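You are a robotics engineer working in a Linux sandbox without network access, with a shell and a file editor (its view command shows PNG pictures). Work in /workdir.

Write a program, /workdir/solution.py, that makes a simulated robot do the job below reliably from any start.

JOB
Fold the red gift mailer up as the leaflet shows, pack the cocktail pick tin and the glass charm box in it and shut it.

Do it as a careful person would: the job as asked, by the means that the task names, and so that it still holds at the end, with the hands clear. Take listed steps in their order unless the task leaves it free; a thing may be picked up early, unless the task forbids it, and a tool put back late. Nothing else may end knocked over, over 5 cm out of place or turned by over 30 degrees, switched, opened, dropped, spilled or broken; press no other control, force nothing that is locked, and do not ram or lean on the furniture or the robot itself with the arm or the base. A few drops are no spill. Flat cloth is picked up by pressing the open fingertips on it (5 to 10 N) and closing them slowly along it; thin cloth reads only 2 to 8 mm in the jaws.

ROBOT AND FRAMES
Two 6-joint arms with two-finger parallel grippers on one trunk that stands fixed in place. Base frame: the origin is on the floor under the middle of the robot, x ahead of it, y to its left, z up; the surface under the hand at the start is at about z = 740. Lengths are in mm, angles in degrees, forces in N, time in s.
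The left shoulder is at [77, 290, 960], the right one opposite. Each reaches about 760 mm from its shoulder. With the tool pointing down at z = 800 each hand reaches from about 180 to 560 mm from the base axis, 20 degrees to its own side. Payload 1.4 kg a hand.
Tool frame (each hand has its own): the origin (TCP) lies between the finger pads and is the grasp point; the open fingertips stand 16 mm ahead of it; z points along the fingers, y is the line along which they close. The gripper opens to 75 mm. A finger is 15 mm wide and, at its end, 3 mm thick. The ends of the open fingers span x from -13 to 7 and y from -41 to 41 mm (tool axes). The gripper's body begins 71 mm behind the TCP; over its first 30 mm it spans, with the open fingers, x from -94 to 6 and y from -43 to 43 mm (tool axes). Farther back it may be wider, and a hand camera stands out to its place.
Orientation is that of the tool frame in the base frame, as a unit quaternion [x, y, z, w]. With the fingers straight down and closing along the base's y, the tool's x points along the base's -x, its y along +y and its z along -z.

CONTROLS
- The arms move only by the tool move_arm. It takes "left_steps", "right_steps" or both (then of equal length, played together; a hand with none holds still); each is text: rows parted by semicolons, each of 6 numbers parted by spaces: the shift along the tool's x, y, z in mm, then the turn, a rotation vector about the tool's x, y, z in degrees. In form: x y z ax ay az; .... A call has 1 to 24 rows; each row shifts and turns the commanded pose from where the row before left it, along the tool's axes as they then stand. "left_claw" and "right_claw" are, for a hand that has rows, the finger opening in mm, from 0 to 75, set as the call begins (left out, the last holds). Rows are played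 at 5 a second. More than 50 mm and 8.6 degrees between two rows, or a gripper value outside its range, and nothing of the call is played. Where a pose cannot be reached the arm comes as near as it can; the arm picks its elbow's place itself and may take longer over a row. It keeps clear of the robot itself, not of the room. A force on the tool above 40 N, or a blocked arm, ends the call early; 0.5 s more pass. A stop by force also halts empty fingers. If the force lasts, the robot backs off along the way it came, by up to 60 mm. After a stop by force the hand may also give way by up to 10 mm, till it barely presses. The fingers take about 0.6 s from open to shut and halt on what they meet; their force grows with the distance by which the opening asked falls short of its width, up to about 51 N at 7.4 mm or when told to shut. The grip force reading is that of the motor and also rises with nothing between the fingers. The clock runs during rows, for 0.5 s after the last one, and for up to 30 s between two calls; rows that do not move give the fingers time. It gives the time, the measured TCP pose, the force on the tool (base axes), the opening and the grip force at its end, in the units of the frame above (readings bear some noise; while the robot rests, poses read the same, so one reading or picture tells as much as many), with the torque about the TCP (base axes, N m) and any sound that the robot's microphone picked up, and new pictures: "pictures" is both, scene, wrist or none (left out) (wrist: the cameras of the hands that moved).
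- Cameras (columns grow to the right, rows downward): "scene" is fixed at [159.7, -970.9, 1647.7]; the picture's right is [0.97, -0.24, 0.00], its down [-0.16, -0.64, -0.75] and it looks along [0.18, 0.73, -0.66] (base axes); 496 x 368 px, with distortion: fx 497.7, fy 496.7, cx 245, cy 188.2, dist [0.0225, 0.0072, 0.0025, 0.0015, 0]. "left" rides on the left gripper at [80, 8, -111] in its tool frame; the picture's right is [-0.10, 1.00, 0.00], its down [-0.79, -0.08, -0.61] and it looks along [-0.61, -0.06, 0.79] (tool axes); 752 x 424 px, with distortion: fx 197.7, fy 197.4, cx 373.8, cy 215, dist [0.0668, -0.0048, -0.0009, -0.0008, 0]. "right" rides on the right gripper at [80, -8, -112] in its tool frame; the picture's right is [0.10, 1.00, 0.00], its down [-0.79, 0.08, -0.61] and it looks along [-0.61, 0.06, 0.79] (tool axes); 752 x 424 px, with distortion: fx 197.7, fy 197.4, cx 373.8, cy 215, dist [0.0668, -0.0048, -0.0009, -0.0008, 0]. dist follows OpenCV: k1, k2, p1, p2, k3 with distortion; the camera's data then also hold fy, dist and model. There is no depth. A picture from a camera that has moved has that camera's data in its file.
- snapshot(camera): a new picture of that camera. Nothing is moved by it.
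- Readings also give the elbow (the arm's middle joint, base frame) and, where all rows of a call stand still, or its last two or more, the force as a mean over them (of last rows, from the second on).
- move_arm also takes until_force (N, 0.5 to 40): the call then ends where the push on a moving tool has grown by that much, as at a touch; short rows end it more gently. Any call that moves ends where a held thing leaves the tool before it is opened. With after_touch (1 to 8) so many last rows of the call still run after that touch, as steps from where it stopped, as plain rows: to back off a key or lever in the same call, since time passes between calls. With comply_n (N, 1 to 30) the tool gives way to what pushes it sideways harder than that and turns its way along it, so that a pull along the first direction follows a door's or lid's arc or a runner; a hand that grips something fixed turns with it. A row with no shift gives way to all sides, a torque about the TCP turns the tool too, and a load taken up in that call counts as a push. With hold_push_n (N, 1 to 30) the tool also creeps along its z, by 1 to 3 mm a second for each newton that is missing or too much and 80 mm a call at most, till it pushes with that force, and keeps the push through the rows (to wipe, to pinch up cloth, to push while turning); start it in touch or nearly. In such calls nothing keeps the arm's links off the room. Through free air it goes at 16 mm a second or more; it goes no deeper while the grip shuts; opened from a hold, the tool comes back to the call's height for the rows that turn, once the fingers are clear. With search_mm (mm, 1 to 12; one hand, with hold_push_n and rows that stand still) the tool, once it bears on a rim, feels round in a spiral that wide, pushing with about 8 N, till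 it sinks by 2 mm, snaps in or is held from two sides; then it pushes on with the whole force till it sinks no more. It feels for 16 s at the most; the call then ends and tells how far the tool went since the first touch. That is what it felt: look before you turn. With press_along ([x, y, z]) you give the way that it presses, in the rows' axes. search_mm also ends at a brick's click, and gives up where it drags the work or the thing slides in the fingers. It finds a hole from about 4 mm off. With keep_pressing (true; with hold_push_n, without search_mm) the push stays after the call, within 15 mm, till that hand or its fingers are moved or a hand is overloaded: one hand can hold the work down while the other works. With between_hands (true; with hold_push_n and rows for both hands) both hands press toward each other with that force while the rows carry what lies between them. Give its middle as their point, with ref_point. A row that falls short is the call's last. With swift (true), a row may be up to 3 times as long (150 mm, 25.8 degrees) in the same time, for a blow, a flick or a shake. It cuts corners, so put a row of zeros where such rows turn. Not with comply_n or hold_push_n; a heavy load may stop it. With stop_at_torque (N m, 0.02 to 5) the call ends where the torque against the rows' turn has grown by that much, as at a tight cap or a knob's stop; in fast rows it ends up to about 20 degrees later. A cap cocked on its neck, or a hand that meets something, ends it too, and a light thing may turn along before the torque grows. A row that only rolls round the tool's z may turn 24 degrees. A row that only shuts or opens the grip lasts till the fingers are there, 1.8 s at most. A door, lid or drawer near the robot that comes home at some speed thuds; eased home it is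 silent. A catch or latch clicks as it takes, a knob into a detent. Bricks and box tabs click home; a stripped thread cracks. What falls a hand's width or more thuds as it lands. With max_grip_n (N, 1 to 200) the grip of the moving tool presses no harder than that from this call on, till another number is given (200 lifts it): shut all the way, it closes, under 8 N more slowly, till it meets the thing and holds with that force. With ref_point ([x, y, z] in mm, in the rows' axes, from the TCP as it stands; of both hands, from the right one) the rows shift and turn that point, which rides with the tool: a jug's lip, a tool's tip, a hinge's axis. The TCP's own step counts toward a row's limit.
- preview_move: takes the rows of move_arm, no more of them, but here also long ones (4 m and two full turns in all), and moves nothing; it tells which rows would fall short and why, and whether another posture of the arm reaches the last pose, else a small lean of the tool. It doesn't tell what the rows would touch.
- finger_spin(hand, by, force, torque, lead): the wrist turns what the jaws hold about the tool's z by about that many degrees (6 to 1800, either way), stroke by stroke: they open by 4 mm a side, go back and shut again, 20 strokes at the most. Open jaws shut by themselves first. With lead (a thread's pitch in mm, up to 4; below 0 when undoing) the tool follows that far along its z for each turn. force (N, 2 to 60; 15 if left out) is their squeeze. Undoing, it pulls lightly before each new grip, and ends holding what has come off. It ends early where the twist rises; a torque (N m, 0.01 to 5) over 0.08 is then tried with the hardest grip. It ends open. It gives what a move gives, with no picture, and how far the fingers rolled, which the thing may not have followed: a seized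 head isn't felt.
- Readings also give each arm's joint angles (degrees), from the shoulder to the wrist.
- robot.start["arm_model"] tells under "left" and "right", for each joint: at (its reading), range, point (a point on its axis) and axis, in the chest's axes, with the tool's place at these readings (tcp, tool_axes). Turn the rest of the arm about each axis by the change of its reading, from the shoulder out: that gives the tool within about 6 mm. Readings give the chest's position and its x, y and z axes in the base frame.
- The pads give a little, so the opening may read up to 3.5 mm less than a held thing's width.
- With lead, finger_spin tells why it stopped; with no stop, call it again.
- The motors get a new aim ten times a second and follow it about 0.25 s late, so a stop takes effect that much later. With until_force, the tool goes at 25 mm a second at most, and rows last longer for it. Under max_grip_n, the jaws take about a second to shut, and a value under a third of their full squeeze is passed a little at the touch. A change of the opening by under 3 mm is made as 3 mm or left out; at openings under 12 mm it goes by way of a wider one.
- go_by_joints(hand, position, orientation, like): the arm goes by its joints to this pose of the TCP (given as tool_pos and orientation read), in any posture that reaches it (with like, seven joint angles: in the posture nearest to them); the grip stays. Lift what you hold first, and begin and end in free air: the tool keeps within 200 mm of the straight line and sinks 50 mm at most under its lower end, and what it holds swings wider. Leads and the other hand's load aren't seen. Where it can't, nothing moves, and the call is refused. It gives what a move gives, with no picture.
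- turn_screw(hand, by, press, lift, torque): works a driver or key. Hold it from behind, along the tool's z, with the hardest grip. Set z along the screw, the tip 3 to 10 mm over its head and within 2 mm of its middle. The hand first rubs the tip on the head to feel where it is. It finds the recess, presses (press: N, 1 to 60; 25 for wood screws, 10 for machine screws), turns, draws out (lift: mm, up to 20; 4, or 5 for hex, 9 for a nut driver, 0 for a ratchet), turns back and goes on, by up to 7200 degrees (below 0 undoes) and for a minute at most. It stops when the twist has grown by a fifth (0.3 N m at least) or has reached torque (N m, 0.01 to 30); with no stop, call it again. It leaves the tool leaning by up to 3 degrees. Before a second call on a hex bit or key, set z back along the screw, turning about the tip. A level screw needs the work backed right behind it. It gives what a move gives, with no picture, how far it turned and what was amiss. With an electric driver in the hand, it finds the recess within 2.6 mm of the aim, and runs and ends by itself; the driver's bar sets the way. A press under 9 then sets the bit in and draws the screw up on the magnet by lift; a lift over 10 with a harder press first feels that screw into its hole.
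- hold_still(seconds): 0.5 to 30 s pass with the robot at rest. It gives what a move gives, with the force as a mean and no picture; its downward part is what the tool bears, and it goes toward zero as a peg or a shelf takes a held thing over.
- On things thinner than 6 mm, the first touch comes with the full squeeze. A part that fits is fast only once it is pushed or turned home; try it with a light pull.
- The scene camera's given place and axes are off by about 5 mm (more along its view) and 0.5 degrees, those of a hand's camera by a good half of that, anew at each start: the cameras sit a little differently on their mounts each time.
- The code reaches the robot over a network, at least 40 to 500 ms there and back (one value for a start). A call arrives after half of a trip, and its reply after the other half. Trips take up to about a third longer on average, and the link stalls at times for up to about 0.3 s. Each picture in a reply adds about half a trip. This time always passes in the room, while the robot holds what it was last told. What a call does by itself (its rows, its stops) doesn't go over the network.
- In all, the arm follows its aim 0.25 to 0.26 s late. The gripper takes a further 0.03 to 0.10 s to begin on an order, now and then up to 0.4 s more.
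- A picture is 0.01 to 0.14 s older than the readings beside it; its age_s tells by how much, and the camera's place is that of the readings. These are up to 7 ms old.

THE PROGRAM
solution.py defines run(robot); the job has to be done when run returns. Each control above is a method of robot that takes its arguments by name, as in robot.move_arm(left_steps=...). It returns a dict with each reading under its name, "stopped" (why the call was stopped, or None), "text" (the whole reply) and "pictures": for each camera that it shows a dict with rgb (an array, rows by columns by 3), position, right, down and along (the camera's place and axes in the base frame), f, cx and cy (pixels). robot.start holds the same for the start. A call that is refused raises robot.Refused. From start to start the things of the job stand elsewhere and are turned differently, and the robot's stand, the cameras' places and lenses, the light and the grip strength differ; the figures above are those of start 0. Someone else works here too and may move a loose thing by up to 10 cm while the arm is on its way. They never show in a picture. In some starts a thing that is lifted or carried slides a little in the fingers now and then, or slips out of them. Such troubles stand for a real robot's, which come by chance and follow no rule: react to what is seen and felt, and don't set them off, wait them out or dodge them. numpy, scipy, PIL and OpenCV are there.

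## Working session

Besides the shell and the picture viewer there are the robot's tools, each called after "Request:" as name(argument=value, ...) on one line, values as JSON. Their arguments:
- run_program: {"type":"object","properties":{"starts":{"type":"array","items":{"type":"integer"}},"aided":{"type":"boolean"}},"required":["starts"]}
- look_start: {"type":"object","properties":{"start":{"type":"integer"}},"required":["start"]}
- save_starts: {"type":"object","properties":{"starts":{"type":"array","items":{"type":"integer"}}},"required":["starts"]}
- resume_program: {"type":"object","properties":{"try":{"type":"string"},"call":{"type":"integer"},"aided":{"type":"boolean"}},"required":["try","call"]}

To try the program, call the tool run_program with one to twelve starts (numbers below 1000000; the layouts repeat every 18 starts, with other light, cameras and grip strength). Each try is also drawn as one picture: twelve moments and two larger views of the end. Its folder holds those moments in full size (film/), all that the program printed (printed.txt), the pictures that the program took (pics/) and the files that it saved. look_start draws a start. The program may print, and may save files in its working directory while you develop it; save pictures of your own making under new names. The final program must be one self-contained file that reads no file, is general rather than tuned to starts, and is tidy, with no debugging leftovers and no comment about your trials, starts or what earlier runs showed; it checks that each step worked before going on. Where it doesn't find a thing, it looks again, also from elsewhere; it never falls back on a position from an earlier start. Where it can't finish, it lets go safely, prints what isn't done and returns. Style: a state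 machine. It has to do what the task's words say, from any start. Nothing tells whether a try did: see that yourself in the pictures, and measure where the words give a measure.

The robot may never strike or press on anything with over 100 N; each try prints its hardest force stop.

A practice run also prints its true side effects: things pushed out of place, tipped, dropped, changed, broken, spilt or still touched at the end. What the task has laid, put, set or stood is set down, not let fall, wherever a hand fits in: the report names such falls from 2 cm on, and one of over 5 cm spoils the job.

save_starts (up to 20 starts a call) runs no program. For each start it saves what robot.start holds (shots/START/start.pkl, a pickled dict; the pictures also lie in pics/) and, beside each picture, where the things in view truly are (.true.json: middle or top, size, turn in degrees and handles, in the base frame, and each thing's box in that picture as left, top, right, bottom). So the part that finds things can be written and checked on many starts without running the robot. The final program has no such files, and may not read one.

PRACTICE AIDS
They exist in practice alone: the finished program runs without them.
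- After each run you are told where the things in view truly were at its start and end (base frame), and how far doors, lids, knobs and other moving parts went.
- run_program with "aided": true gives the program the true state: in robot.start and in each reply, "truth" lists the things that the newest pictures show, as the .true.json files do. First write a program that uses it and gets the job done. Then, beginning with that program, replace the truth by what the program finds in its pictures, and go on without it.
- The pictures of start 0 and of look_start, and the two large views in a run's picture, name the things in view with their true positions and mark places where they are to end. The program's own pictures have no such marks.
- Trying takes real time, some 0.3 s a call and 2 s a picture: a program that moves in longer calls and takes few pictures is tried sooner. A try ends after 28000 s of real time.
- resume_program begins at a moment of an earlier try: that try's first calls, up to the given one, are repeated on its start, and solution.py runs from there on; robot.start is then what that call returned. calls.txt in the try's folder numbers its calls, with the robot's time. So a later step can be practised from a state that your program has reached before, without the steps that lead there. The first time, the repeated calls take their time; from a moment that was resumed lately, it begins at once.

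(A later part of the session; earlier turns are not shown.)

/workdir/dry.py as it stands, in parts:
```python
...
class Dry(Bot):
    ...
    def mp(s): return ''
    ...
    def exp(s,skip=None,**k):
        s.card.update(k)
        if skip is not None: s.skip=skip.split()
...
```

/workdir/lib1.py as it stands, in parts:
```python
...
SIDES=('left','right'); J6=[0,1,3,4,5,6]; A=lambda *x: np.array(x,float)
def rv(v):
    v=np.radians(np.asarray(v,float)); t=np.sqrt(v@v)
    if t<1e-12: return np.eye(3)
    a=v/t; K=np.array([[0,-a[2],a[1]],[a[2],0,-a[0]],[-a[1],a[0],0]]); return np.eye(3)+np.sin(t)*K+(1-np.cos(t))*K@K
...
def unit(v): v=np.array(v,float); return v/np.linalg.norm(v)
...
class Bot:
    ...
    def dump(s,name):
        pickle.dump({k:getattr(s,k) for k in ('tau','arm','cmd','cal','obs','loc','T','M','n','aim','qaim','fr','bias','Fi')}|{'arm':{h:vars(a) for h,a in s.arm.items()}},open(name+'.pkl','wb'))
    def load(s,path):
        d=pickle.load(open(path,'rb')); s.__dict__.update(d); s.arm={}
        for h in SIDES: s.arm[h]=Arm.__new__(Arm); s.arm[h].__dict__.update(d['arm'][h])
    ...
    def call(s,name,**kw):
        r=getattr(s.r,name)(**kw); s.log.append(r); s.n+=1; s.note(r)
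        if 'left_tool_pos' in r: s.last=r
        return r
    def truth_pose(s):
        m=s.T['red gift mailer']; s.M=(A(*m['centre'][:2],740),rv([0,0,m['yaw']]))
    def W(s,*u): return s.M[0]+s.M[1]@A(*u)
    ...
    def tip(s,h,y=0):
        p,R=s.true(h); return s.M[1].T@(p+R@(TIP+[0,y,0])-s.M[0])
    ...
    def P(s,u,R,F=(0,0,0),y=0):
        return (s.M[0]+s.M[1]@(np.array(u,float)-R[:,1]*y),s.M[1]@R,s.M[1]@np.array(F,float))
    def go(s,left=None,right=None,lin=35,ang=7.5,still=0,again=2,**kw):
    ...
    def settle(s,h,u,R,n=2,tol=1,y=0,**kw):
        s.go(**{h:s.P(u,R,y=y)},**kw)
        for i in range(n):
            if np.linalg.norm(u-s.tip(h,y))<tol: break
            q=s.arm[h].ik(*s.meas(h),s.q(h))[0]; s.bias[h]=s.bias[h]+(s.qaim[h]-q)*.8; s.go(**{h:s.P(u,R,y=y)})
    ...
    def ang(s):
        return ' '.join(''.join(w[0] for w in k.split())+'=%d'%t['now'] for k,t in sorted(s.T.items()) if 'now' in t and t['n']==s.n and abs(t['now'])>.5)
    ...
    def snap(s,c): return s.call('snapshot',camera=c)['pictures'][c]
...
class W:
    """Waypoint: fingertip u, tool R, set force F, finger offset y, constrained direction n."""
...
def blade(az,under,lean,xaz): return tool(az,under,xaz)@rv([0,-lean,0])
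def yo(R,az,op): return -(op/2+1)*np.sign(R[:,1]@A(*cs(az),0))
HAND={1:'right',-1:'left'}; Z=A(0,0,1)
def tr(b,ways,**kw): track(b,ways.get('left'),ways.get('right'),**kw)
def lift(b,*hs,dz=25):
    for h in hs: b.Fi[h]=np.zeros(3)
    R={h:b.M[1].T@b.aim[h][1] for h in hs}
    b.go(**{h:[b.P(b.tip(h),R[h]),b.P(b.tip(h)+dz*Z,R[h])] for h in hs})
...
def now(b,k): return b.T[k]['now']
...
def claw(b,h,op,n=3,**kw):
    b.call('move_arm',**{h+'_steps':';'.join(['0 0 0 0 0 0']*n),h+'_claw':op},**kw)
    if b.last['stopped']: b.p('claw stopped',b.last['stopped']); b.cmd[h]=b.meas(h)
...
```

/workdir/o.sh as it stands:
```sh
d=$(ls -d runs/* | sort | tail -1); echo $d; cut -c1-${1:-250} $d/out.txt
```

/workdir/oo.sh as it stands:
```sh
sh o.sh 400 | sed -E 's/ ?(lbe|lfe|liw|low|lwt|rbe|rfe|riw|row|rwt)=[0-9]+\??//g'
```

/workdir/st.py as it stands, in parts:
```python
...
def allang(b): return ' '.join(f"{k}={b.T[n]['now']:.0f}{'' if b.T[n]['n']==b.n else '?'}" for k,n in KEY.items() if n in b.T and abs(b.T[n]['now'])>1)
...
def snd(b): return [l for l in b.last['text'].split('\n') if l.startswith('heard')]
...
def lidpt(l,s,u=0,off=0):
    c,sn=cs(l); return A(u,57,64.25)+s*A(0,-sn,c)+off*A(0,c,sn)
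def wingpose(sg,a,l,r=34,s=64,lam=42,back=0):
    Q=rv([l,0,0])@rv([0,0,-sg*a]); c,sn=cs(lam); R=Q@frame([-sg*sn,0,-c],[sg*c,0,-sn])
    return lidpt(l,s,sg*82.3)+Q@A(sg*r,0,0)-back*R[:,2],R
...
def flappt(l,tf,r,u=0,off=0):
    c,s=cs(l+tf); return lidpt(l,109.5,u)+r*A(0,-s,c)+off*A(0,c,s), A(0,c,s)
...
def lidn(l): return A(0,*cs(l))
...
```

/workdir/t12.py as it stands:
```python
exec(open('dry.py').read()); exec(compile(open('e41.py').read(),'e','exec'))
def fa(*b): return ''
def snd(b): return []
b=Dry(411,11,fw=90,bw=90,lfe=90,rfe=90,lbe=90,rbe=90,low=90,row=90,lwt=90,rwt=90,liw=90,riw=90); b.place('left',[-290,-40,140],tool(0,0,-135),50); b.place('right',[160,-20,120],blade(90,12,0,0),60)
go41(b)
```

```bash
cd /workdir && cat >> st.py <<'E'
def crackflap(b,top=52,end=2):
    h='right'; R=lambda tf:blade(90,tf,45,0); p=lambda tf,r=26:flappt(0,tf,r,40+r-26)[0]; b.exp(skip='tf')
    b.go(right=[b.P([170,20,200],R(5)),b.P(p(0,75),R(5))],right_claw=44); b.settle(h,p(0,26),R(0),n=1,tol=2,lin=15)
    claw(b,h,0,n=6,max_grip_n=25); b.p('shut',b.tip(h)-p(0),b.ang(),b.mp())
    for way in (np.linspace(10,top,5),np.linspace(top-10,end,4)):
        b.exp(tf=way[-1]); b.go(right=[b.P(p(x),R(x),A(0,1.2*(x>15)*(way[0]<20),-5)) for x in way],lin=8); b.p('crack',b.tip(h)-p(way[-1]),b.ang(),b.mp())
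    b.go(right=b.P(p(end),R(end))); claw(b,h,44,max_grip_n=200); b.go(right=[b.P(p(end+5,70),R(end)),b.P([190,30,220],R(5))],lin=20); b.p('rest',b.ang(),b.mp())
def wings(b,top=89,L=44):
    def both(f): return {HAND[s]:f(s) for s in (1,-1)}
    def pr(t): b.p(b.n,t,*[b.M[1].T@(b.M[0]+b.M[1]@b.tip(h)-b.aim[h][0]) for h in SIDES],b.ang(),b.mp(),snd(b))
    wp=lambda s,a,l,back=0:wingpose(s,a,l,38,70,36-l/8,back)
    b.exp(skip='llw rlw')
    b.go(**both(lambda s:[b.P([s*230,-10,180],wp(s,0,0)[1]),b.P(*wp(s,0,0,50))]),left_claw=36,right_claw=36)
    b.go(**both(lambda s:b.P(*wp(s,0,0))),lin=10); pr('on')
    b.go(**both(lambda s:b.P(*wp(s,0,0))),left_claw=0,right_claw=0,still=6,max_grip_n=25); pr('shut %s %s'%(b.last['left_opening'],b.last['right_opening']))
    b.exp(llw=top,rlw=top); b.go(**both(lambda s:[b.P(*wp(s,x,0),-3*Z) for x in np.linspace(10,top,9)]),lin=8); pr('wing')
    b.exp(l=L); b.go(**both(lambda s:[b.P(*wp(s,top,x),-5*Z) for x in np.linspace(5,L,9)]),lin=8); pr('lid')
    pose=lambda s,back,du=0:b.P(wp(s,top,L,back)[0]+[s*du,0,du/3],wp(s,top,L)[1])
    b.go(right=pose(1,0)); claw(b,'right',20,max_grip_n=200); pr('let')
    R=blade(90,15,22,0); p=flappt(L,3,24,12,2)[0]; b.exp(skip='llw rlw l tf'); RH=blade(90,-8,30,180)
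    b.go(right=[pose(1,28),pose(1,28,30),b.P([150,-20,110],blade(90,55,10,-20)),b.P([140,-30,190],blade(90,20,20,0)),b.P(p+[50,0,40],R)],lin=25)
    b.go(right=[b.P(p+[0,0,25],R),b.P(p+[0,0,2],R)],right_claw=0,lin=12); pr('on top')
    b.go(left=pose(-1,0)); claw(b,'left',20,max_grip_n=200); pr('let')
    b.go(left=[pose(-1,26),pose(-1,26,30),b.P([-150,-15,110],blade(90,55,10,200)),b.P([-170,50,130],RH)],lin=25); pr('away')
    b.exp(l=64); b.go(right=[b.P(flappt(l,14,24,12,3)[0],R,-1.5*Z) for l in (46,52,58,64)],lin=8); pr('push')
    b.exp(l=50,tf=15); b.go(right=[b.P(flappt(l,12,26,12,3)[0],R) for l in (58,50,40)]+[b.P([20,-105,185],R)],lin=12); pr('rest')
    b.dump('s0'); b.p('calls',b.n)
def flap(b,L=50):
    RL=blade(90,-10,45,180); RR=blade(90,-4,42,0); V=A(0,1,0); b.exp(skip='tf l'); H=A(0,57,64); pt=lambda l,off=3:lidpt(l,42,-8,off)
    def pr(t): b.p(b.n,t,b.tip('left'),b.tip('right'),b.Fi['left'],b.Fi['right'],b.ang(),b.mp(),snd(b))
    ed=lambda tf,dv=0:flappt(L,tf,54,-10)[0]+A(0,-9+dv,-18)
    b.go(left=[b.P(pt(L,25)-[60,0,0],RL),b.P(pt(L,12),RL)],right=b.P(ed(15,-14),RR),left_claw=0,lin=20)
    b.go(left=b.P(pt(L),RL),right=b.P(ed(15),RR),lin=4,still=1); pr('near')
    for tf,F in ((22,3),(34,4),(48,4),(64,4),(80,3.5),(96,3.5)):
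        f=F*rv([-10,0,0])@unit(H-flappt(L,tf,54)[0])
        b.exp(tf=tf); tr(b,dict(left=W(pt(L),RL,-2*lidn(L)),right=W(ed(tf,2),RR,f)),keep=True,cap=3,gain=.6,lin=5); pr('squeeze %d'%tf)
    b.Fi={h:np.zeros(3) for h in SIDES}; R=lambda ph:blade(90,np.interp(ph,[110,166],[15,25]),40,0); b.exp(tf=52)
    b.go(left=b.P(pt(L),RL),right=[b.P(ed(80),RR),b.P(ed(60),RR),b.P(ed(45,-15),RR)],lin=10); pr('rest')
    b.go(right=[b.P([5,-100,145],R(110)),b.P(flappt(L,52,34,10,12)[0],R(110))],lin=15); pr('over')
    for l,tf,F,G in ((L,65,1.5,1),(L,82,2.5,1.5),(L+1,98,3.5,2.5),(L+3,112,4,4),(60,112,4,7),(67,108,4,8)):
        p,n=flappt(l,tf,34,10,3); b.exp(l=l,tf=tf)
        tr(b,dict(left=W(pt(l),RL,-G*lidn(l)),right=W(p,R(l+tf),-F*n)),keep=True,cap=4,gain=.6,lin=5); pr('tuck %d %d'%(l,tf))
    b.Fi['right']=np.zeros(3); b.exp(l=70,tf=98)
    b.go(right=[b.P([10,-62,76],R(166)),b.P([20,-75,90],R(166))],lin=6); pr('off')
    b.go(right=[b.P([45,-70,125],R(110)),b.P([30,-40,120],R(110))],lin=20)
    for l in (74,82,89):
        b.exp(l=l,tf=min(180-l,96)); b.go(right=b.P(lidpt(l,96,30,3),R(110),-4*Z),left=b.P(pt(68,15)-[(l-65)*4,0,0],RL),lin=6); pr('down')
    for F in (10,18): b.go(right=b.P(b.tip('right'),R(110),-F*Z),still=2); pr('press')
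    lift(b,'right',dz=70); pr('free'); b.call('hold_still',seconds=10); pr('free')
E
cat > e41.py <<'E'
def go41(b):
    crackflap(b); b.snap('scene'); b.truth_pose(); wings(b); b.snap('scene'); b.truth_pose(); flap(b,now(b,'lid')); b.snap('right'); b.snap('scene'); b.p(allang(b),b.mp())
@guard
def run(b):
    b.load('/workdir/runs/067_start10/s1.pkl'); b.snap('scene'); b.truth_pose()
    go41(b); b.p('calls',b.n)
E
python3 t12.py;  cat lib1.py st.py e41.py > solution.py
```

```text
11 wings:316<go41:2 lF:l=-2@5/9 lF:tf=-4@4/9 lB:tf=2@3/9 rF:l=-2@5/9 rF:tf=-4@4/9 rB:tf=2@3/9
12 wings:318<go41:2 rF:tf=1@0/2
16 wings:323<go41:2 lJ3=12@4/22
24 flap:335<go41:2 apart=18@3/3
25 flap:335<go41:2 apart=13@3/3 rB:l=9@3/3 rB:tf=9@3/3
26 flap:335<go41:2 rB:l=-2@3/3 rB:tf=-2@3/3 apart=4@3/3
27 flap:337<go41:2 rB:l=-2@0/7 rB:tf=-2@0/7 apart=4@0/7
```

```bash
cd /workdir && python3 - <<'E'
s=open('st.py').read()
s=s.replace("RR=blade(90,-4,42,0); V=A(0,1,0); b.exp(skip='tf l'); H=","RR=lambda tf:blade(90,np.interp(tf,[35,96],[-4,16]),np.interp(tf,[35,96],[42,36]),0); V=A(0,1,0); b.exp(skip='tf l'); H=")
s=s.replace("b.P(ed(15,-14),RR)","b.P(ed(15,-14),RR(15))").replace("b.P(ed(15),RR)","b.P(ed(15),RR(15))").replace("W(ed(tf,2),RR,f)","W(ed(tf,2+max(0,tf-35)*.1),RR(tf),f)")
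s=s.replace("right=[b.P(ed(80),RR),b.P(ed(60),RR),b.P(ed(45,-15),RR)]","right=[b.P(ed(80),RR(80)),b.P(ed(60),RR(70)),b.P(ed(45,-15),RR(70))]")
open('st.py','w').write(s)
E
python3 t12.py;  cat lib1.py st.py e41.py > solution.py
```

```text
11 wings:316<go41:2 lF:l=-2@5/9 lF:tf=-4@4/9 lB:tf=2@3/9 rF:l=-2@5/9 rF:tf=-4@4/9 rB:tf=2@3/9
12 wings:318<go41:2 rF:tf=1@0/2
16 wings:323<go41:2 lJ3=12@4/22
```

Request:
resume_program(try="runs/067_start10", call=394, aided=true)

```text
start 10: the program ran to its end; ended at 815 s after 53 calls; force stops 0; side effects: none; picture: runs/073_start10/film.png
truly, at the start (base frame, mm): red gift mailer middle [364.0, 6.0, 741.0], turned -83.0 degrees; cocktail pick tin middle [413.0, 258.0, 749.0], turned -40.0 degrees; red gift mailer inside top [368.0, 6.0, 743.0], turned -83.0 degrees; glass charm box middle [423.0, -311.0, 750.0], turned -116.0 degrees; red gift mailer left wall top middle [344.0, 165.0, 741.0], turned to 0.0 degrees (shut 90.0, open 0.0); red gift mailer left inner wall middle [340.0, 199.0, 741.0], turned to 0.0 degrees (shut 90.0, open 0.0); red gift mailer right front ear middle [293.0, -119.0, 741.0], turned to -0.0 degrees (shut 90.0, open 0.0); red gift mailer left outer wall middle [349.0, 130.0, 741.0], turned to -0.0 degrees (shut 90.0, open 0.0); red gift mailer right outer wall middle [380.0, -118.0, 741.0], turned to -0.0 degrees (shut 90.0, open 0.0); red gift mailer right wall top middle [384.0, -153.0, 741.0], turned to 0.0 degrees (shut 90.0, open 0.0); red gift mailer right inner wall middle [389.0, -187.0, 741.0], turned to 0.0 degrees (shut 90.0, open 0.0); red gift mailer left back ear middle [436.0, 131.0, 741.0], turned to 0.0 degrees (shut 90.0, open 0.0); red gift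 mailer left front ear middle [264.0, 109.0, 741.0], turned to -0.0 degrees (shut 90.0, open 0.0); red gift mailer front wall middle [277.0, -5.0, 741.0], turned to 0.0 degrees (shut 90.0, open 0.0); red gift mailer right back ear middle [465.0, -97.0, 741.0], turned to 0.0 degrees (shut 90.0, open 0.0); red gift mailer left lid wing middle [525.0, 132.0, 741.0], turned to 0.0 degrees (shut 90.0, open 0.0)
truly, at the end (base frame, mm): red gift mailer middle [449.0, 33.0, 741.0], turned -80.0 degrees; glass charm box middle [458.0, 34.0, 771.0], turned -83.0 degrees; red gift mailer left wall top middle [434.0, 122.0, 804.0], turned to 93.4 degrees (shut 90.0, open 0.0); red gift mailer left lid wing middle [430.0, 114.0, 801.0], turned to 88.6 degrees (shut 90.0, open 0.0); red gift mailer left outer wall middle [433.0, 125.0, 773.0], turned to 89.6 degrees (shut 90.0, open 0.0); red gift mailer left inner wall middle [434.0, 118.0, 773.0], turned to 86.0 degrees (shut 90.0, open 0.0); red gift mailer lid middle [452.0, 34.0, 823.0], turned to 69.0 degrees (shut 90.0, open 0.0); red gift mailer tuck flap middle [374.0, 20.0, 842.0], turned to 19.1 degrees (shut 90.0, open 0.0); red gift mailer back wall middle [504.0, 43.0, 773.0], turned to 91.2 degrees (shut 90.0, open 0.0); red gift mailer front wall middle [394.0, 24.0, 773.0], turned to 91.0 degrees (shut 90.0, open 0.0); red gift mailer right lid wing middle [458.0, -49.0, 801.0], turned to 88.6 degrees (shut 90.0, open 0.0); red gift mailer right wall top middle [464.0, -56.0, 805.0], turned to 87.1 degrees (shut 90.0, open 0.0); red gift mailer right outer wall middle [465.0, -59.0, 773.0], turned to 89.6 degrees (shut 90.0, open 0.0); red gift mailer right inner wall middle [464.0, -52.0, 774.0], turned to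 92.2 degrees (shut 90.0, open 0.0); mailer leaflet middle [761.0, 29.0, 873.0], turned -73.0 degrees
truly, parts that move: red gift mailer left wall top turns from 90 (shut) to 0 (open) degrees: 0 at the start, 0 to 93.4 on the way, 93.4 at the end; red gift mailer left inner wall turns from 90 (shut) to 0 (open) degrees: 0 at the start, 0 to 86 on the way, 86 at the end; red gift mailer right front ear turns from 90 (shut) to 0 (open) degrees: -0 at the start, -0 to -0 on the way, -0 at the end; red gift mailer left outer wall turns from 90 (shut) to 0 (open) degrees: -0 at the start, -0 to 89.6 on the way, 89.6 at the end; red gift mailer right outer wall turns from 90 (shut) to 0 (open) degrees: -0 at the start, -0 to 89.6 on the way, 89.6 at the end; red gift mailer right wall top turns from 90 (shut) to 0 (open) degrees: 0 at the start, 0 to 87.2 on the way, 87.1 at the end; red gift mailer right inner wall turns from 90 (shut) to 0 (open) degrees: 0 at the start, 0 to 92.2 on the way, 92.2 at the end; red gift mailer left back ear turns from 90 (shut) to 0 (open) degrees: 0 at the start, 0 to 89.5 on the way, 89.5 at the end
```

```bash
cd /workdir && sh oo.sh
```

```text
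runs/073_start10
shut [-2.5  3.8  0.7] bw=89 fw=90 llw=-1 l=-1 rlw=0 tf=2 M(1 1 2 y0 t1)
crack [-3.6 -2.9  4.1] bw=89 fw=90 llw=-1 l=5 rlw=0 tf=48 M(1 0 4 y1 t2)
crack [-1.   4.4  1. ] bw=89 fw=90 llw=-1 l=-2 rlw=0 tf=6 M(1 0 1 y1 t0)
rest llw=-1 rlw=0 tf=14 M(1 0 1 y1 t0)
409 on [1.  0.4 3.5] [-1.6 -0.6  0.8] llw=-1 rlw=0 tf=14 M(0 0 1 y0 t0) []
410 shut 2.3 2.3 [ 1.  -1.   3.4] [-1.1 -0.8 -3.9] rlw=0 tf=14 M(1 1 2 y1 t0) []
411 wing [ 0.9 -0.6  4.6] [ 3.1 -1.5 -2.6] llw=90 l=1 rlw=87 tf=5 M(0 0 2 y-1 t1) []
412 lid [ 1.3 -1.   8.1] [-0.5  0.8  4.5] llw=91 l=41 rlw=87 tf=4 M(0 3 1 y-2 t0) []
414 let [ 1.6 -1.3  7.3] [ 2.7 -0.4  2.7] fw=90 llw=89 l=41 rlw=87 M(1 6 1 y0 t0) []
416 on top [ 1.  -2.2  5.1] [-1.4  0.5  1.3] bw=91 fw=90 llw=88 l=42 rlw=87 tf=13 M(1 6 1 y0 t0) []
418 let [-1.5 -3.5  3.3] [-2.   1.4  1.5] bw=91 fw=90 llw=87 l=41 rlw=87 tf=16 M(1 7 1 y0 t0) []
419 away [-1.4  1.2  2.2] [-2.2  1.8  1.3] fw=90 llw=87 l=41 rlw=87 tf=17 M(1 7 1 y0 t0) []
420 push [-1.5  1.6  2.4] [-2.9  5.8  4.4] fw=90 llw=88 l=61 rlw=88 tf=20 M(1 7 3 y0 t1) []
421 rest [-1.5  1.8  2.6] [-0.2  2.2  1.9] fw=90 llw=87 l=40 rlw=87 tf=19 M(2 6 1 y0 t0) []
calls 421
424 near [-5.8 32.  99.1] [ -8.9 -74.3 161. ] [0. 0. 0.] [ 1.2  0.1 -0.4] bw=91 fw=90 llw=87 l=40 rlw=87 tf=19 M(-1 2 1 y0 t0) []
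425 squeeze 22 [-5.  33.  99.5] [ -6.9 -76.6 153.1] [-0.4 -0.1  0.1] [ 0.6  0.8 -0.9] bw=91 fw=90 llw=87 l=40 rlw=87 tf=28 M(-1 3 2 y0 t0) []
426 squeeze 34 [-5.2 33.2 99.7] [ -3.9 -80.6 137.4] [-0.8 -0.2  0.1] [ 0.2  1.2 -0.4] bw=91 fw=90 llw=87 l=42 rlw=87 tf=39 M(0 5 2 y2 t0) []
427 squeeze 48 [ -6.4  33.9 100.4] [  2.3 -77.1 123.8] [-0.9 -0.3 -0.1] [-1.3  1.4 -0.5] bw=90 fw=90 llw=88 l=49 rlw=88 tf=35 M(1 15 1 y6 t0) []
428 squeeze 64 [ -6.   35.3 101. ] [ -1.2 -71.5 109.7] [-1.  -0.5 -0.4] [-2.1  1.2 -0.2] bw=90 fw=90 llw=88 l=55 rlw=88 tf=30 M(-6 26 1 y7 t0) []
429 squeeze 80 [ -6.1  35.  101.9] [ -7.3 -64.1 103.4] [-1.  -0.7 -0.8] [-2.4  1.4 -1.1] bw=90 fw=90 llw=88 l=60 rlw=88 tf=21 M(-13 36 1 y6 t0) []
430 squeeze 96 [ -7.6  35.1 101.5] [-11.  -53.4  88.3] [-0.8 -0.9 -1.3] [-1.9  1.1 -0.4] bw=90 fw=90 llw=88 l=65 rlw=88 tf=19 M(-18 51 1 y8 t0) []
431 rest [ -7.9  34.3 101.5] [ -9.9 -92.5 135.3] [0. 0. 0.] [0. 0. 0.] bw=90 fw=90 llw=88 l=65 rlw=88 tf=19 M(-18 51 1 y8 t0) []
432 over [ -7.7  34.3 101.8] [ 11.6 -46.5 158.8] [0. 0. 0.] [0. 0. 0.] bw=90 fw=90 llw=88 l=65 rlw=88 tf=19 M(-18 51 1 y8 t0) []
433 tuck 40 65 [ -7.6  34.5 102.1] [ 14.4 -50.7 134.6] [ 0.3 -0.1 -0.6] [ 0.  -0.2  0.8] bw=91 fw=90 llw=88 l=65 rlw=88 tf=19 M(-18 51 1 y8 t0) []
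434 tuck 40 82 [ -7.5  32.9 101.8] [ 14.4 -41.9 128.8] [ 0.5 -0.  -1.3] [-0.2 -0.7  1.3] bw=91 fw=90 llw=88 l=65 rlw=88 tf=19 M(-18 50 1 y8 t0) []
435 tuck 41 98 [-7.3 28.3 99.2] [ 11.9 -31.7 124.7] [ 0.6  0.2 -1.6] [-0.  -1.8  1.9] bw=91 fw=90 llw=88 l=67 rlw=88 tf=19 M(-18 46 1 y8 t0) []
436 tuck 43 112 [-6.7 18.7 94.3] [  9.6 -23.8 123.4] [ 0.3  1.1 -1.3] [-0.2 -2.6  1.4] bw=91 fw=90 llw=88 l=71 rlw=88 tf=19 M(-19 38 1 y8 t0) []
437 tuck 60 112 [-10.4  10.4  79.2] [  7.  -34.6  96.8] [-0.1  1.9 -0. ] [-0.2 -3.3  0.9] bw=91 fw=90 llw=88 l=82 rlw=88 tf=19 M(-21 34 1 y8 t0) []
438 tuck 67 108 [-11.2   9.9  74.3] [  7.8 -43.4  80.5] [-0.4  2.4  1.3] [-0.4 -3.4  0.3] bw=91 fw=90 llw=88 l=86 rlw=88 tf=19 M(-21 34 1 y8 t0) []
439 off [-11.3   9.8  74.1] [ 19.3 -75.   91. ] [-0.4  2.4  1.3] [0. 0. 0.] bw=91 fw=90 llw=88 l=86 rlw=88 tf=19 M(-21 34 1 y8 t0) []
441 down [-46.8  20.   91.3] [ 41.8 -49.5  77.5] [-0.4  2.4  1.3] [0. 0. 0.] bw=91 fw=90 llw=88 l=81 rlw=88 tf=21 M(-24 33 1 y8 t0) []
442 down [-77.6  23.7  95. ] [ 39.9 -51.5  66.9] [-0.4  2.4  1.3] [0. 0. 0.] fw=90 llw=88 l=85 rlw=88 tf=22 M(-24 33 1 y8 t0) []
443 down [-105.4   25.    96.1] [ 39.1 -50.4  58.3] [-0.4  2.4  1.3] [0. 0. 0.] fw=90 llw=88 l=87 rlw=88 tf=29 M(-24 33 1 y8 t0) []
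444 press [-105.5   24.8   96. ] [ 67.1 -88.5  24.9] [-0.4  2.4  1.3] [0. 0. 0.] bw=91 fw=91 llw=88 l=69 rlw=88 tf=19 M(-24 33 1 y8 t0) []
445 press [-105.6   24.7   96.1] [  87.9 -117.5    7.2] [-0.4  2.4  1.3] [0. 0. 0.] bw=91 fw=91 llw=88 l=69 rlw=88 tf=19 M(-24 33 1 y8 t0) []
446 free [-105.7   24.7   96.1] [  88.2 -113.6   78.3] [-0.4  2.4  1.3] [0. 0. 0.] bw=91 fw=91 llw=88 l=69 rlw=88 tf=19 M(-24 33 1 y8 t0) []
447 free [-106.    24.5   96. ] [  87.2 -113.    79.7] [-0.4  2.4  1.3] [0. 0. 0.] bw=91 fw=91 llw=88 l=69 rlw=88 tf=19 M(-24 33 1 y8 t0) []
fw=91 bw=91 l=69 tf=19 llw=89 rlw=89 M(-24 33 1 y8 t0)
calls 449
```

```bash
cd /workdir && python3 - <<'E'
s=open('st.py').read()
s=s.replace("b.exp(l=64); b.go(right=[b.P(flappt(l,14,24,12,3)[0],R,-1.5*Z) for l in (46,52,58,64)],lin=8); pr('push')","b.exp(l=76); b.go(right=[b.P(flappt(l,14,24,12,3)[0],R,-1.5*Z) for l in (46,52,58,64,70,76)],lin=8); pr('push')")
s=s.replace("for l in (58,50,40)]+[b.P([20,-105,185],R)]","for l in (66,56,46)]+[b.P([20,-110,170],R)]")
s+='''def flap(b,L=53):
    RL=blade(90,-7,42,180); RR=lambda tf:blade(90,np.interp(tf,[35,96],[-2,14]),np.interp(tf,[35,96],[42,36]),0); V=A(0,1,0); b.exp(skip='tf l bw'); H=A(0,57,64); B=A(6,66,48)
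    def pr(t): b.p(b.n,t,b.tip('left'),b.tip('right'),b.Fi['left'],b.Fi['right'],b.ang(),b.mp(),snd(b))
    ed=lambda tf,dv=0:flappt(min(L,L+(50-L)*(tf-20)/60) if tf<80 else 50,tf,54,-8)[0]+A(0,-8+dv,-16)
    b.go(left=[b.P([-40,80,90],RL),b.P(B+8*V,RL)],right=b.P(ed(20,-14),RR(15)),left_claw=0,lin=20)
    b.go(left=b.P(B,RL),right=b.P(ed(20),RR(15)),lin=4,still=1); pr('near')
    for tf,F in ((32,3),(46,5),(60,5),(76,4),(94,3.5)):
        f=F*unit(H-flappt(L,tf,54)[0])
        b.exp(tf=tf); tr(b,dict(left=W(B,RL,-f[1]*V),right=W(ed(tf,max(0,tf-35)*.1),RR(tf),f)),keep=True,cap=3,gain=.6,lin=5); pr('squeeze %d'%tf)
    b.Fi={h:np.zeros(3) for h in SIDES}; R=lambda ph:blade(90,np.interp(ph,[110,166],[15,25]),38,0); b.exp(tf=50); L=50
    b.go(left=b.P(B,RL),right=[b.P(ed(80),RR(80)),b.P(ed(60),RR(70)),b.P(ed(45,-15),RR(70))],lin=10); pr('rest')
    b.go(right=[b.P([5,-100,150],R(110)),b.P(flappt(L,48,32,4,12)[0],R(110))],lin=15); pr('over')
    for l,tf,F in ((L,62,2),(L,80,3.5),(L+1,97,4.5),(L+3,112,4.5),(60,112,4.5),(67,108,4.5)):
        p,n=flappt(l,tf,32,4,3); b.exp(l=l,tf=tf); f=F*unit(H+A(4,0,0)-p-(l>55)*35*Z)
        tr(b,dict(left=W(B,RL,-f[1]*V),right=W(p,R(l+tf),f)),keep=True,cap=4,gain=.6,lin=5); pr('tuck %d %d'%(l,tf))
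    b.Fi={h:np.zeros(3) for h in SIDES}; b.exp(l=70,tf=98)
    b.go(left=b.P(B,RL),right=[b.P([4,-62,75],R(166)),b.P([10,-75,85],R(166))],lin=6); pr('off')
    b.go(left=[b.P([0,78,80],RL),b.P([-120,60,130],RL)],right=[b.P([15,-70,125],R(110)),b.P([5,-30,120],R(110))],lin=20); RP=blade(90,5,15,0)
    for l in (74,82,89):
        b.exp(l=l,tf=min(180-l,96)); b.go(right=b.P(lidpt(l,88,5,3),RP,-4*Z),lin=6); pr('down')
    for F in (10,18): b.go(right=b.P(b.tip('right'),RP,-F*Z),still=2); pr('press')
    lift(b,'right',dz=70); pr('free'); b.call('hold_still',seconds=10); pr('free')
'''
open('st.py','w').write(s)
E
python3 t12.py;  cat lib1.py st.py e41.py > solution.py
```

```text
11 wings:316<go41:2 lF:l=-2@5/9 lF:tf=-4@4/9 lB:tf=2@3/9 rF:l=-2@5/9 rF:tf=-4@4/9 rB:tf=2@3/9
12 wings:318<go41:2 rF:tf=1@0/2
16 wings:323<go41:2 lJ3=12@4/22
```

Request:
resume_program(try="runs/067_start10", call=394, aided=true)

```text
start 10: the program ran to its end; ended at 813 s after 52 calls; force stops 0; side effects: none; picture: runs/074_start10/film.png
truly, at the start (base frame, mm): red gift mailer middle [364.0, 6.0, 741.0], turned -83.0 degrees; cocktail pick tin middle [413.0, 258.0, 749.0], turned -40.0 degrees; red gift mailer inside top [368.0, 6.0, 743.0], turned -83.0 degrees; glass charm box middle [423.0, -311.0, 750.0], turned -116.0 degrees; red gift mailer left wall top middle [344.0, 165.0, 741.0], turned to 0.0 degrees (shut 90.0, open 0.0); red gift mailer left inner wall middle [340.0, 199.0, 741.0], turned to 0.0 degrees (shut 90.0, open 0.0); red gift mailer right front ear middle [293.0, -119.0, 741.0], turned to -0.0 degrees (shut 90.0, open 0.0); red gift mailer left outer wall middle [349.0, 130.0, 741.0], turned to -0.0 degrees (shut 90.0, open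 0.0); red gift mailer right outer wall middle [380.0, -118.0, 741.0], turned to -0.0 degrees (shut 90.0, open 0.0); red gift mailer right wall top middle [384.0, -153.0, 741.0], turned to 0.0 degrees (shut 90.0, open 0.0); red gift mailer right inner wall middle [389.0, -187.0, 741.0], turned to 0.0 degrees (shut 90.0, open 0.0); red gift mailer left back ear middle [436.0, 131.0, 741.0], turned to 0.0 degrees (shut 90.0, open 0.0); red gift mailer left front ear middle [264.0, 109.0, 741.0], turned to -0.0 degrees (shut 90.0, open 0.0); red gift mailer front wall middle [277.0, -5.0, 741.0], turned to 0.0 degrees (shut 90.0, open 0.0); red gift mailer right back ear middle [465.0, -97.0, 741.0], turned to 0.0 degrees (shut 90.0, open 0.0); red gift mailer left lid wing middle [525.0, 132.0, 741.0], turned to 0.0 degrees (shut 90.0, open 0.0)
truly, at the end (base frame, mm): red gift mailer middle [454.0, 16.0, 741.0], turned -83.0 degrees; cocktail pick tin middle [461.0, 11.0, 752.0], turned -84.0 degrees; red gift mailer inside top [458.0, 17.0, 743.0], turned -83.0 degrees; glass charm box middle [468.0, 19.0, 771.0], turned -85.0 degrees; red gift mailer left lid wing middle [444.0, 98.0, 826.0], turned to 88.0 degrees (shut 90.0, open 0.0); red gift mailer left wall top middle [443.0, 106.0, 804.0], turned to 93.4 degrees (shut 90.0, open 0.0); red gift mailer tuck flap middle [404.0, 10.0, 871.0], turned to 61.9 degrees (shut 90.0, open 0.0); red gift mailer front wall middle [399.0, 9.0, 773.0], turned to 90.6 degrees (shut 90.0, open 0.0); red gift mailer left outer wall middle [443.0, 109.0, 773.0], turned to 89.6 degrees (shut 90.0, open 0.0); red gift mailer left inner wall middle [443.0, 102.0, 773.0], turned to 85.9 degrees (shut 90.0, open 0.0); red gift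 mailer lid middle [470.0, 18.0, 842.0], turned to 45.9 degrees (shut 90.0, open 0.0); red gift mailer right lid wing middle [464.0, -66.0, 826.0], turned to 88.0 degrees (shut 90.0, open 0.0); red gift mailer right wall top middle [466.0, -73.0, 805.0], turned to 87.1 degrees (shut 90.0, open 0.0); red gift mailer right inner wall middle [465.0, -69.0, 774.0], turned to 92.2 degrees (shut 90.0, open 0.0); red gift mailer right outer wall middle [466.0, -77.0, 773.0], turned to 89.6 degrees (shut 90.0, open 0.0); red gift mailer back wall middle [510.0, 23.0, 773.0], turned to 90.7 degrees (shut 90.0, open 0.0)
truly, parts that move: red gift mailer left wall top turns from 90 (shut) to 0 (open) degrees: 0 at the start, 0 to 93.4 on the way, 93.4 at the end; red gift mailer left inner wall turns from 90 (shut) to 0 (open) degrees: 0 at the start, 0 to 85.9 on the way, 85.9 at the end; red gift mailer right front ear turns from 90 (shut) to 0 (open) degrees: -0 at the start, -0 to -0 on the way, -0 at the end; red gift mailer left outer wall turns from 90 (shut) to 0 (open) degrees: -0 at the start, -0 to 89.6 on the way, 89.6 at the end; red gift mailer right outer wall turns from 90 (shut) to 0 (open) degrees: -0 at the start, -0 to 89.6 on the way, 89.6 at the end; red gift mailer right wall top turns from 90 (shut) to 0 (open) degrees: 0 at the start, 0 to 87.2 on the way, 87.1 at the end; red gift mailer right inner wall turns from 90 (shut) to 0 (open) degrees: 0 at the start, 0 to 92.2 on the way, 92.2 at the end; red gift mailer left back ear turns from 90 (shut) to 0 (open) degrees: 0 at the start, 0 to 89.5 on the way, 89.5 at the end
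```

```bash
cd /workdir && sh oo.sh | tail -28
```

```text
419 away [-1.1  1.2  2.5] [-2.3  1.6  3.3] fw=90 llw=87 l=40 rlw=87 tf=17 M(1 5 1 y1 t0) []
420 push [-1.1  1.7  2.6] [-2.9  4.1  4.3] fw=90 llw=88 l=73 rlw=88 tf=20 M(1 5 1 y1 t0) []
421 rest [-1.3  1.8  2.7] [2.1 0.8 1. ] fw=90 llw=88 l=50 rlw=88 tf=19 M(1 5 1 y1 t0) []
calls 421
424 near [ 7.4 62.8 45.2] [ -8.2 -91.8 136.1] [0. 0. 0.] [ 1.2  0.1 -0.4] bw=91 fw=90 llw=88 l=50 rlw=88 tf=20 M(-1 2 1 y0 t0) []
425 squeeze 32 [ 7.2 62.6 49.1] [ -2.7 -93.5 122.8] [-0.   0.3 -0.2] [ 0.2  0.6 -1.1] bw=91 fw=90 llw=88 l=50 rlw=88 tf=32 M(0 3 1 y2 t0) []
426 squeeze 46 [ 6.6 62.6 48.7] [  0.1 -92.1 107.2] [ 0.   0.6 -0.5] [-0.9  0.9 -1.5] bw=91 fw=90 llw=88 l=50 rlw=88 tf=46 M(1 4 1 y3 t0) []
427 squeeze 60 [ 6.2 63.8 48.7] [  1.7 -80.6  95.3] [ 0.1  0.8 -0.7] [-2.1  0.5 -1.5] bw=91 fw=90 llw=88 l=47 rlw=88 tf=66 M(1 5 1 y4 t0) []
428 squeeze 76 [ 6.1 64.8 48.6] [ -1.8 -71.2  85.2] [ 0.1  1.  -0.8] [-2.5  0.2 -1.6] bw=91 fw=90 llw=88 l=45 rlw=88 tf=82 M(0 5 1 y3 t0) []
429 squeeze 94 [ 5.4 64.9 48.6] [ -5.8 -60.1  75.2] [ 0.3  1.1 -1. ] [-2.5  0.3 -1.7] bw=91 fw=90 llw=88 l=45 rlw=88 tf=96 M(-1 5 2 y2 t0) []
430 rest [ 6.4 67.1 48.7] [  -9.  -102.7  116.1] [0. 0. 0.] [0. 0. 0.] bw=91 fw=90 llw=88 l=45 rlw=88 tf=47 M(-1 8 1 y3 t0) []
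431 over [ 6.5 67.2 48.7] [  3.8 -59.5 144. ] [0. 0. 0.] [0. 0. 0.] bw=91 fw=90 llw=88 l=45 rlw=88 tf=50 M(-2 8 1 y3 t0) []
432 tuck 50 62 [ 6.4 64.8 49.1] [  3.8 -53.3 130. ] [ 0.1  0.1 -0.2] [-0.5  0.  -0.8] bw=91 fw=90 llw=88 l=45 rlw=88 tf=72 M(-1 6 1 y3 t0) []
433 tuck 50 80 [ 6.5 65.2 49.4] [  3.3 -48.9 121.1] [ 0.1  0.3 -0.5] [-0.9  0.  -1.5] bw=91 fw=90 llw=88 l=45 rlw=88 tf=88 M(-1 6 1 y3 t0) []
434 tuck 51 97 [ 5.9 65.  49.4] [  3.6 -45.3 110.5] [ 0.3  0.4 -0.8] [-1.1  0.1 -2. ] bw=91 fw=90 llw=88 l=48 rlw=88 tf=100 M(-1 6 1 y3 t0) []
435 tuck 53 112 [ 6.1 65.1 49.5] [  3.3 -42.6 101.6] [ 0.4  0.6 -1.1] [-1.6  0.7 -2.7] bw=91 fw=90 llw=88 l=51 rlw=88 tf=110 M(-1 6 1 y3 t0) []
436 tuck 60 112 [ 6.1 64.  49.5] [  8.8 -46.5  82.3] [ 0.6  0.8 -1.5] [-1.5  0.2 -1.9] bw=91 fw=90 llw=88 l=51 rlw=88 tf=112 M(-1 5 1 y4 t0) []
437 tuck 67 108 [ 6.2 63.5 49.6] [  9.7 -46.8  73. ] [ 0.7  1.1 -1.9] [-1.8 -0.3 -1.4] bw=91 fw=90 llw=88 l=51 rlw=88 tf=111 M(0 5 1 y5 t0) []
438 off [ 6.3 66.1 48.9] [  9.3 -75.4  88. ] [0. 0. 0.] [0. 0. 0.] bw=91 fw=90 llw=88 l=51 rlw=88 tf=64 M(-1 7 1 y5 t0) []
440 down [-120.    61.5  130.9] [ 11.9 -39.1  81.8] [0. 0. 0.] [0. 0. 0.] fw=90 llw=87 l=38 rlw=87 tf=74 M(-9 40 1 y5 t0) []
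441 down [-120.    61.5  130.9] [ 11.6 -42.   70.5] [0. 0. 0.] [0. 0. 0.] fw=90 llw=87 l=38 rlw=87 tf=75 M(-9 40 1 y5 t0) []
442 down [-120.1   61.4  130.9] [ 11.3 -43.2  60.3] [0. 0. 0.] [0. 0. 0.] fw=90 llw=87 l=38 rlw=87 tf=78 M(-9 40 1 y5 t0) []
443 press [-120.1   61.3  131. ] [ 26.3 -65.6  37.4] [0. 0. 0.] [0. 0. 0.] fw=90 llw=87 l=44 rlw=87 tf=75 M(-9 40 1 y5 t0) []
444 press [-120.3   61.4  131. ] [  55.4 -100.8    5.8] [0. 0. 0.] [0. 0. 0.] fw=90 llw=88 l=45 rlw=88 tf=61 M(-9 40 1 y5 t0) []
445 free [-120.4   61.3  131. ] [ 53.5 -96.9  78.9] [0. 0. 0.] [0. 0. 0.] fw=90 llw=88 l=45 rlw=88 tf=61 M(-9 40 1 y5 t0) []
446 free [-120.6   60.9  131.2] [ 52.6 -96.4  79.7] [0. 0. 0.] [0. 0. 0.] fw=90 llw=88 l=45 rlw=88 tf=61 M(-9 40 1 y5 t0) []
fw=91 bw=91 l=46 tf=62 llw=88 rlw=88 M(-9 40 1 y5 t0)
calls 448
```

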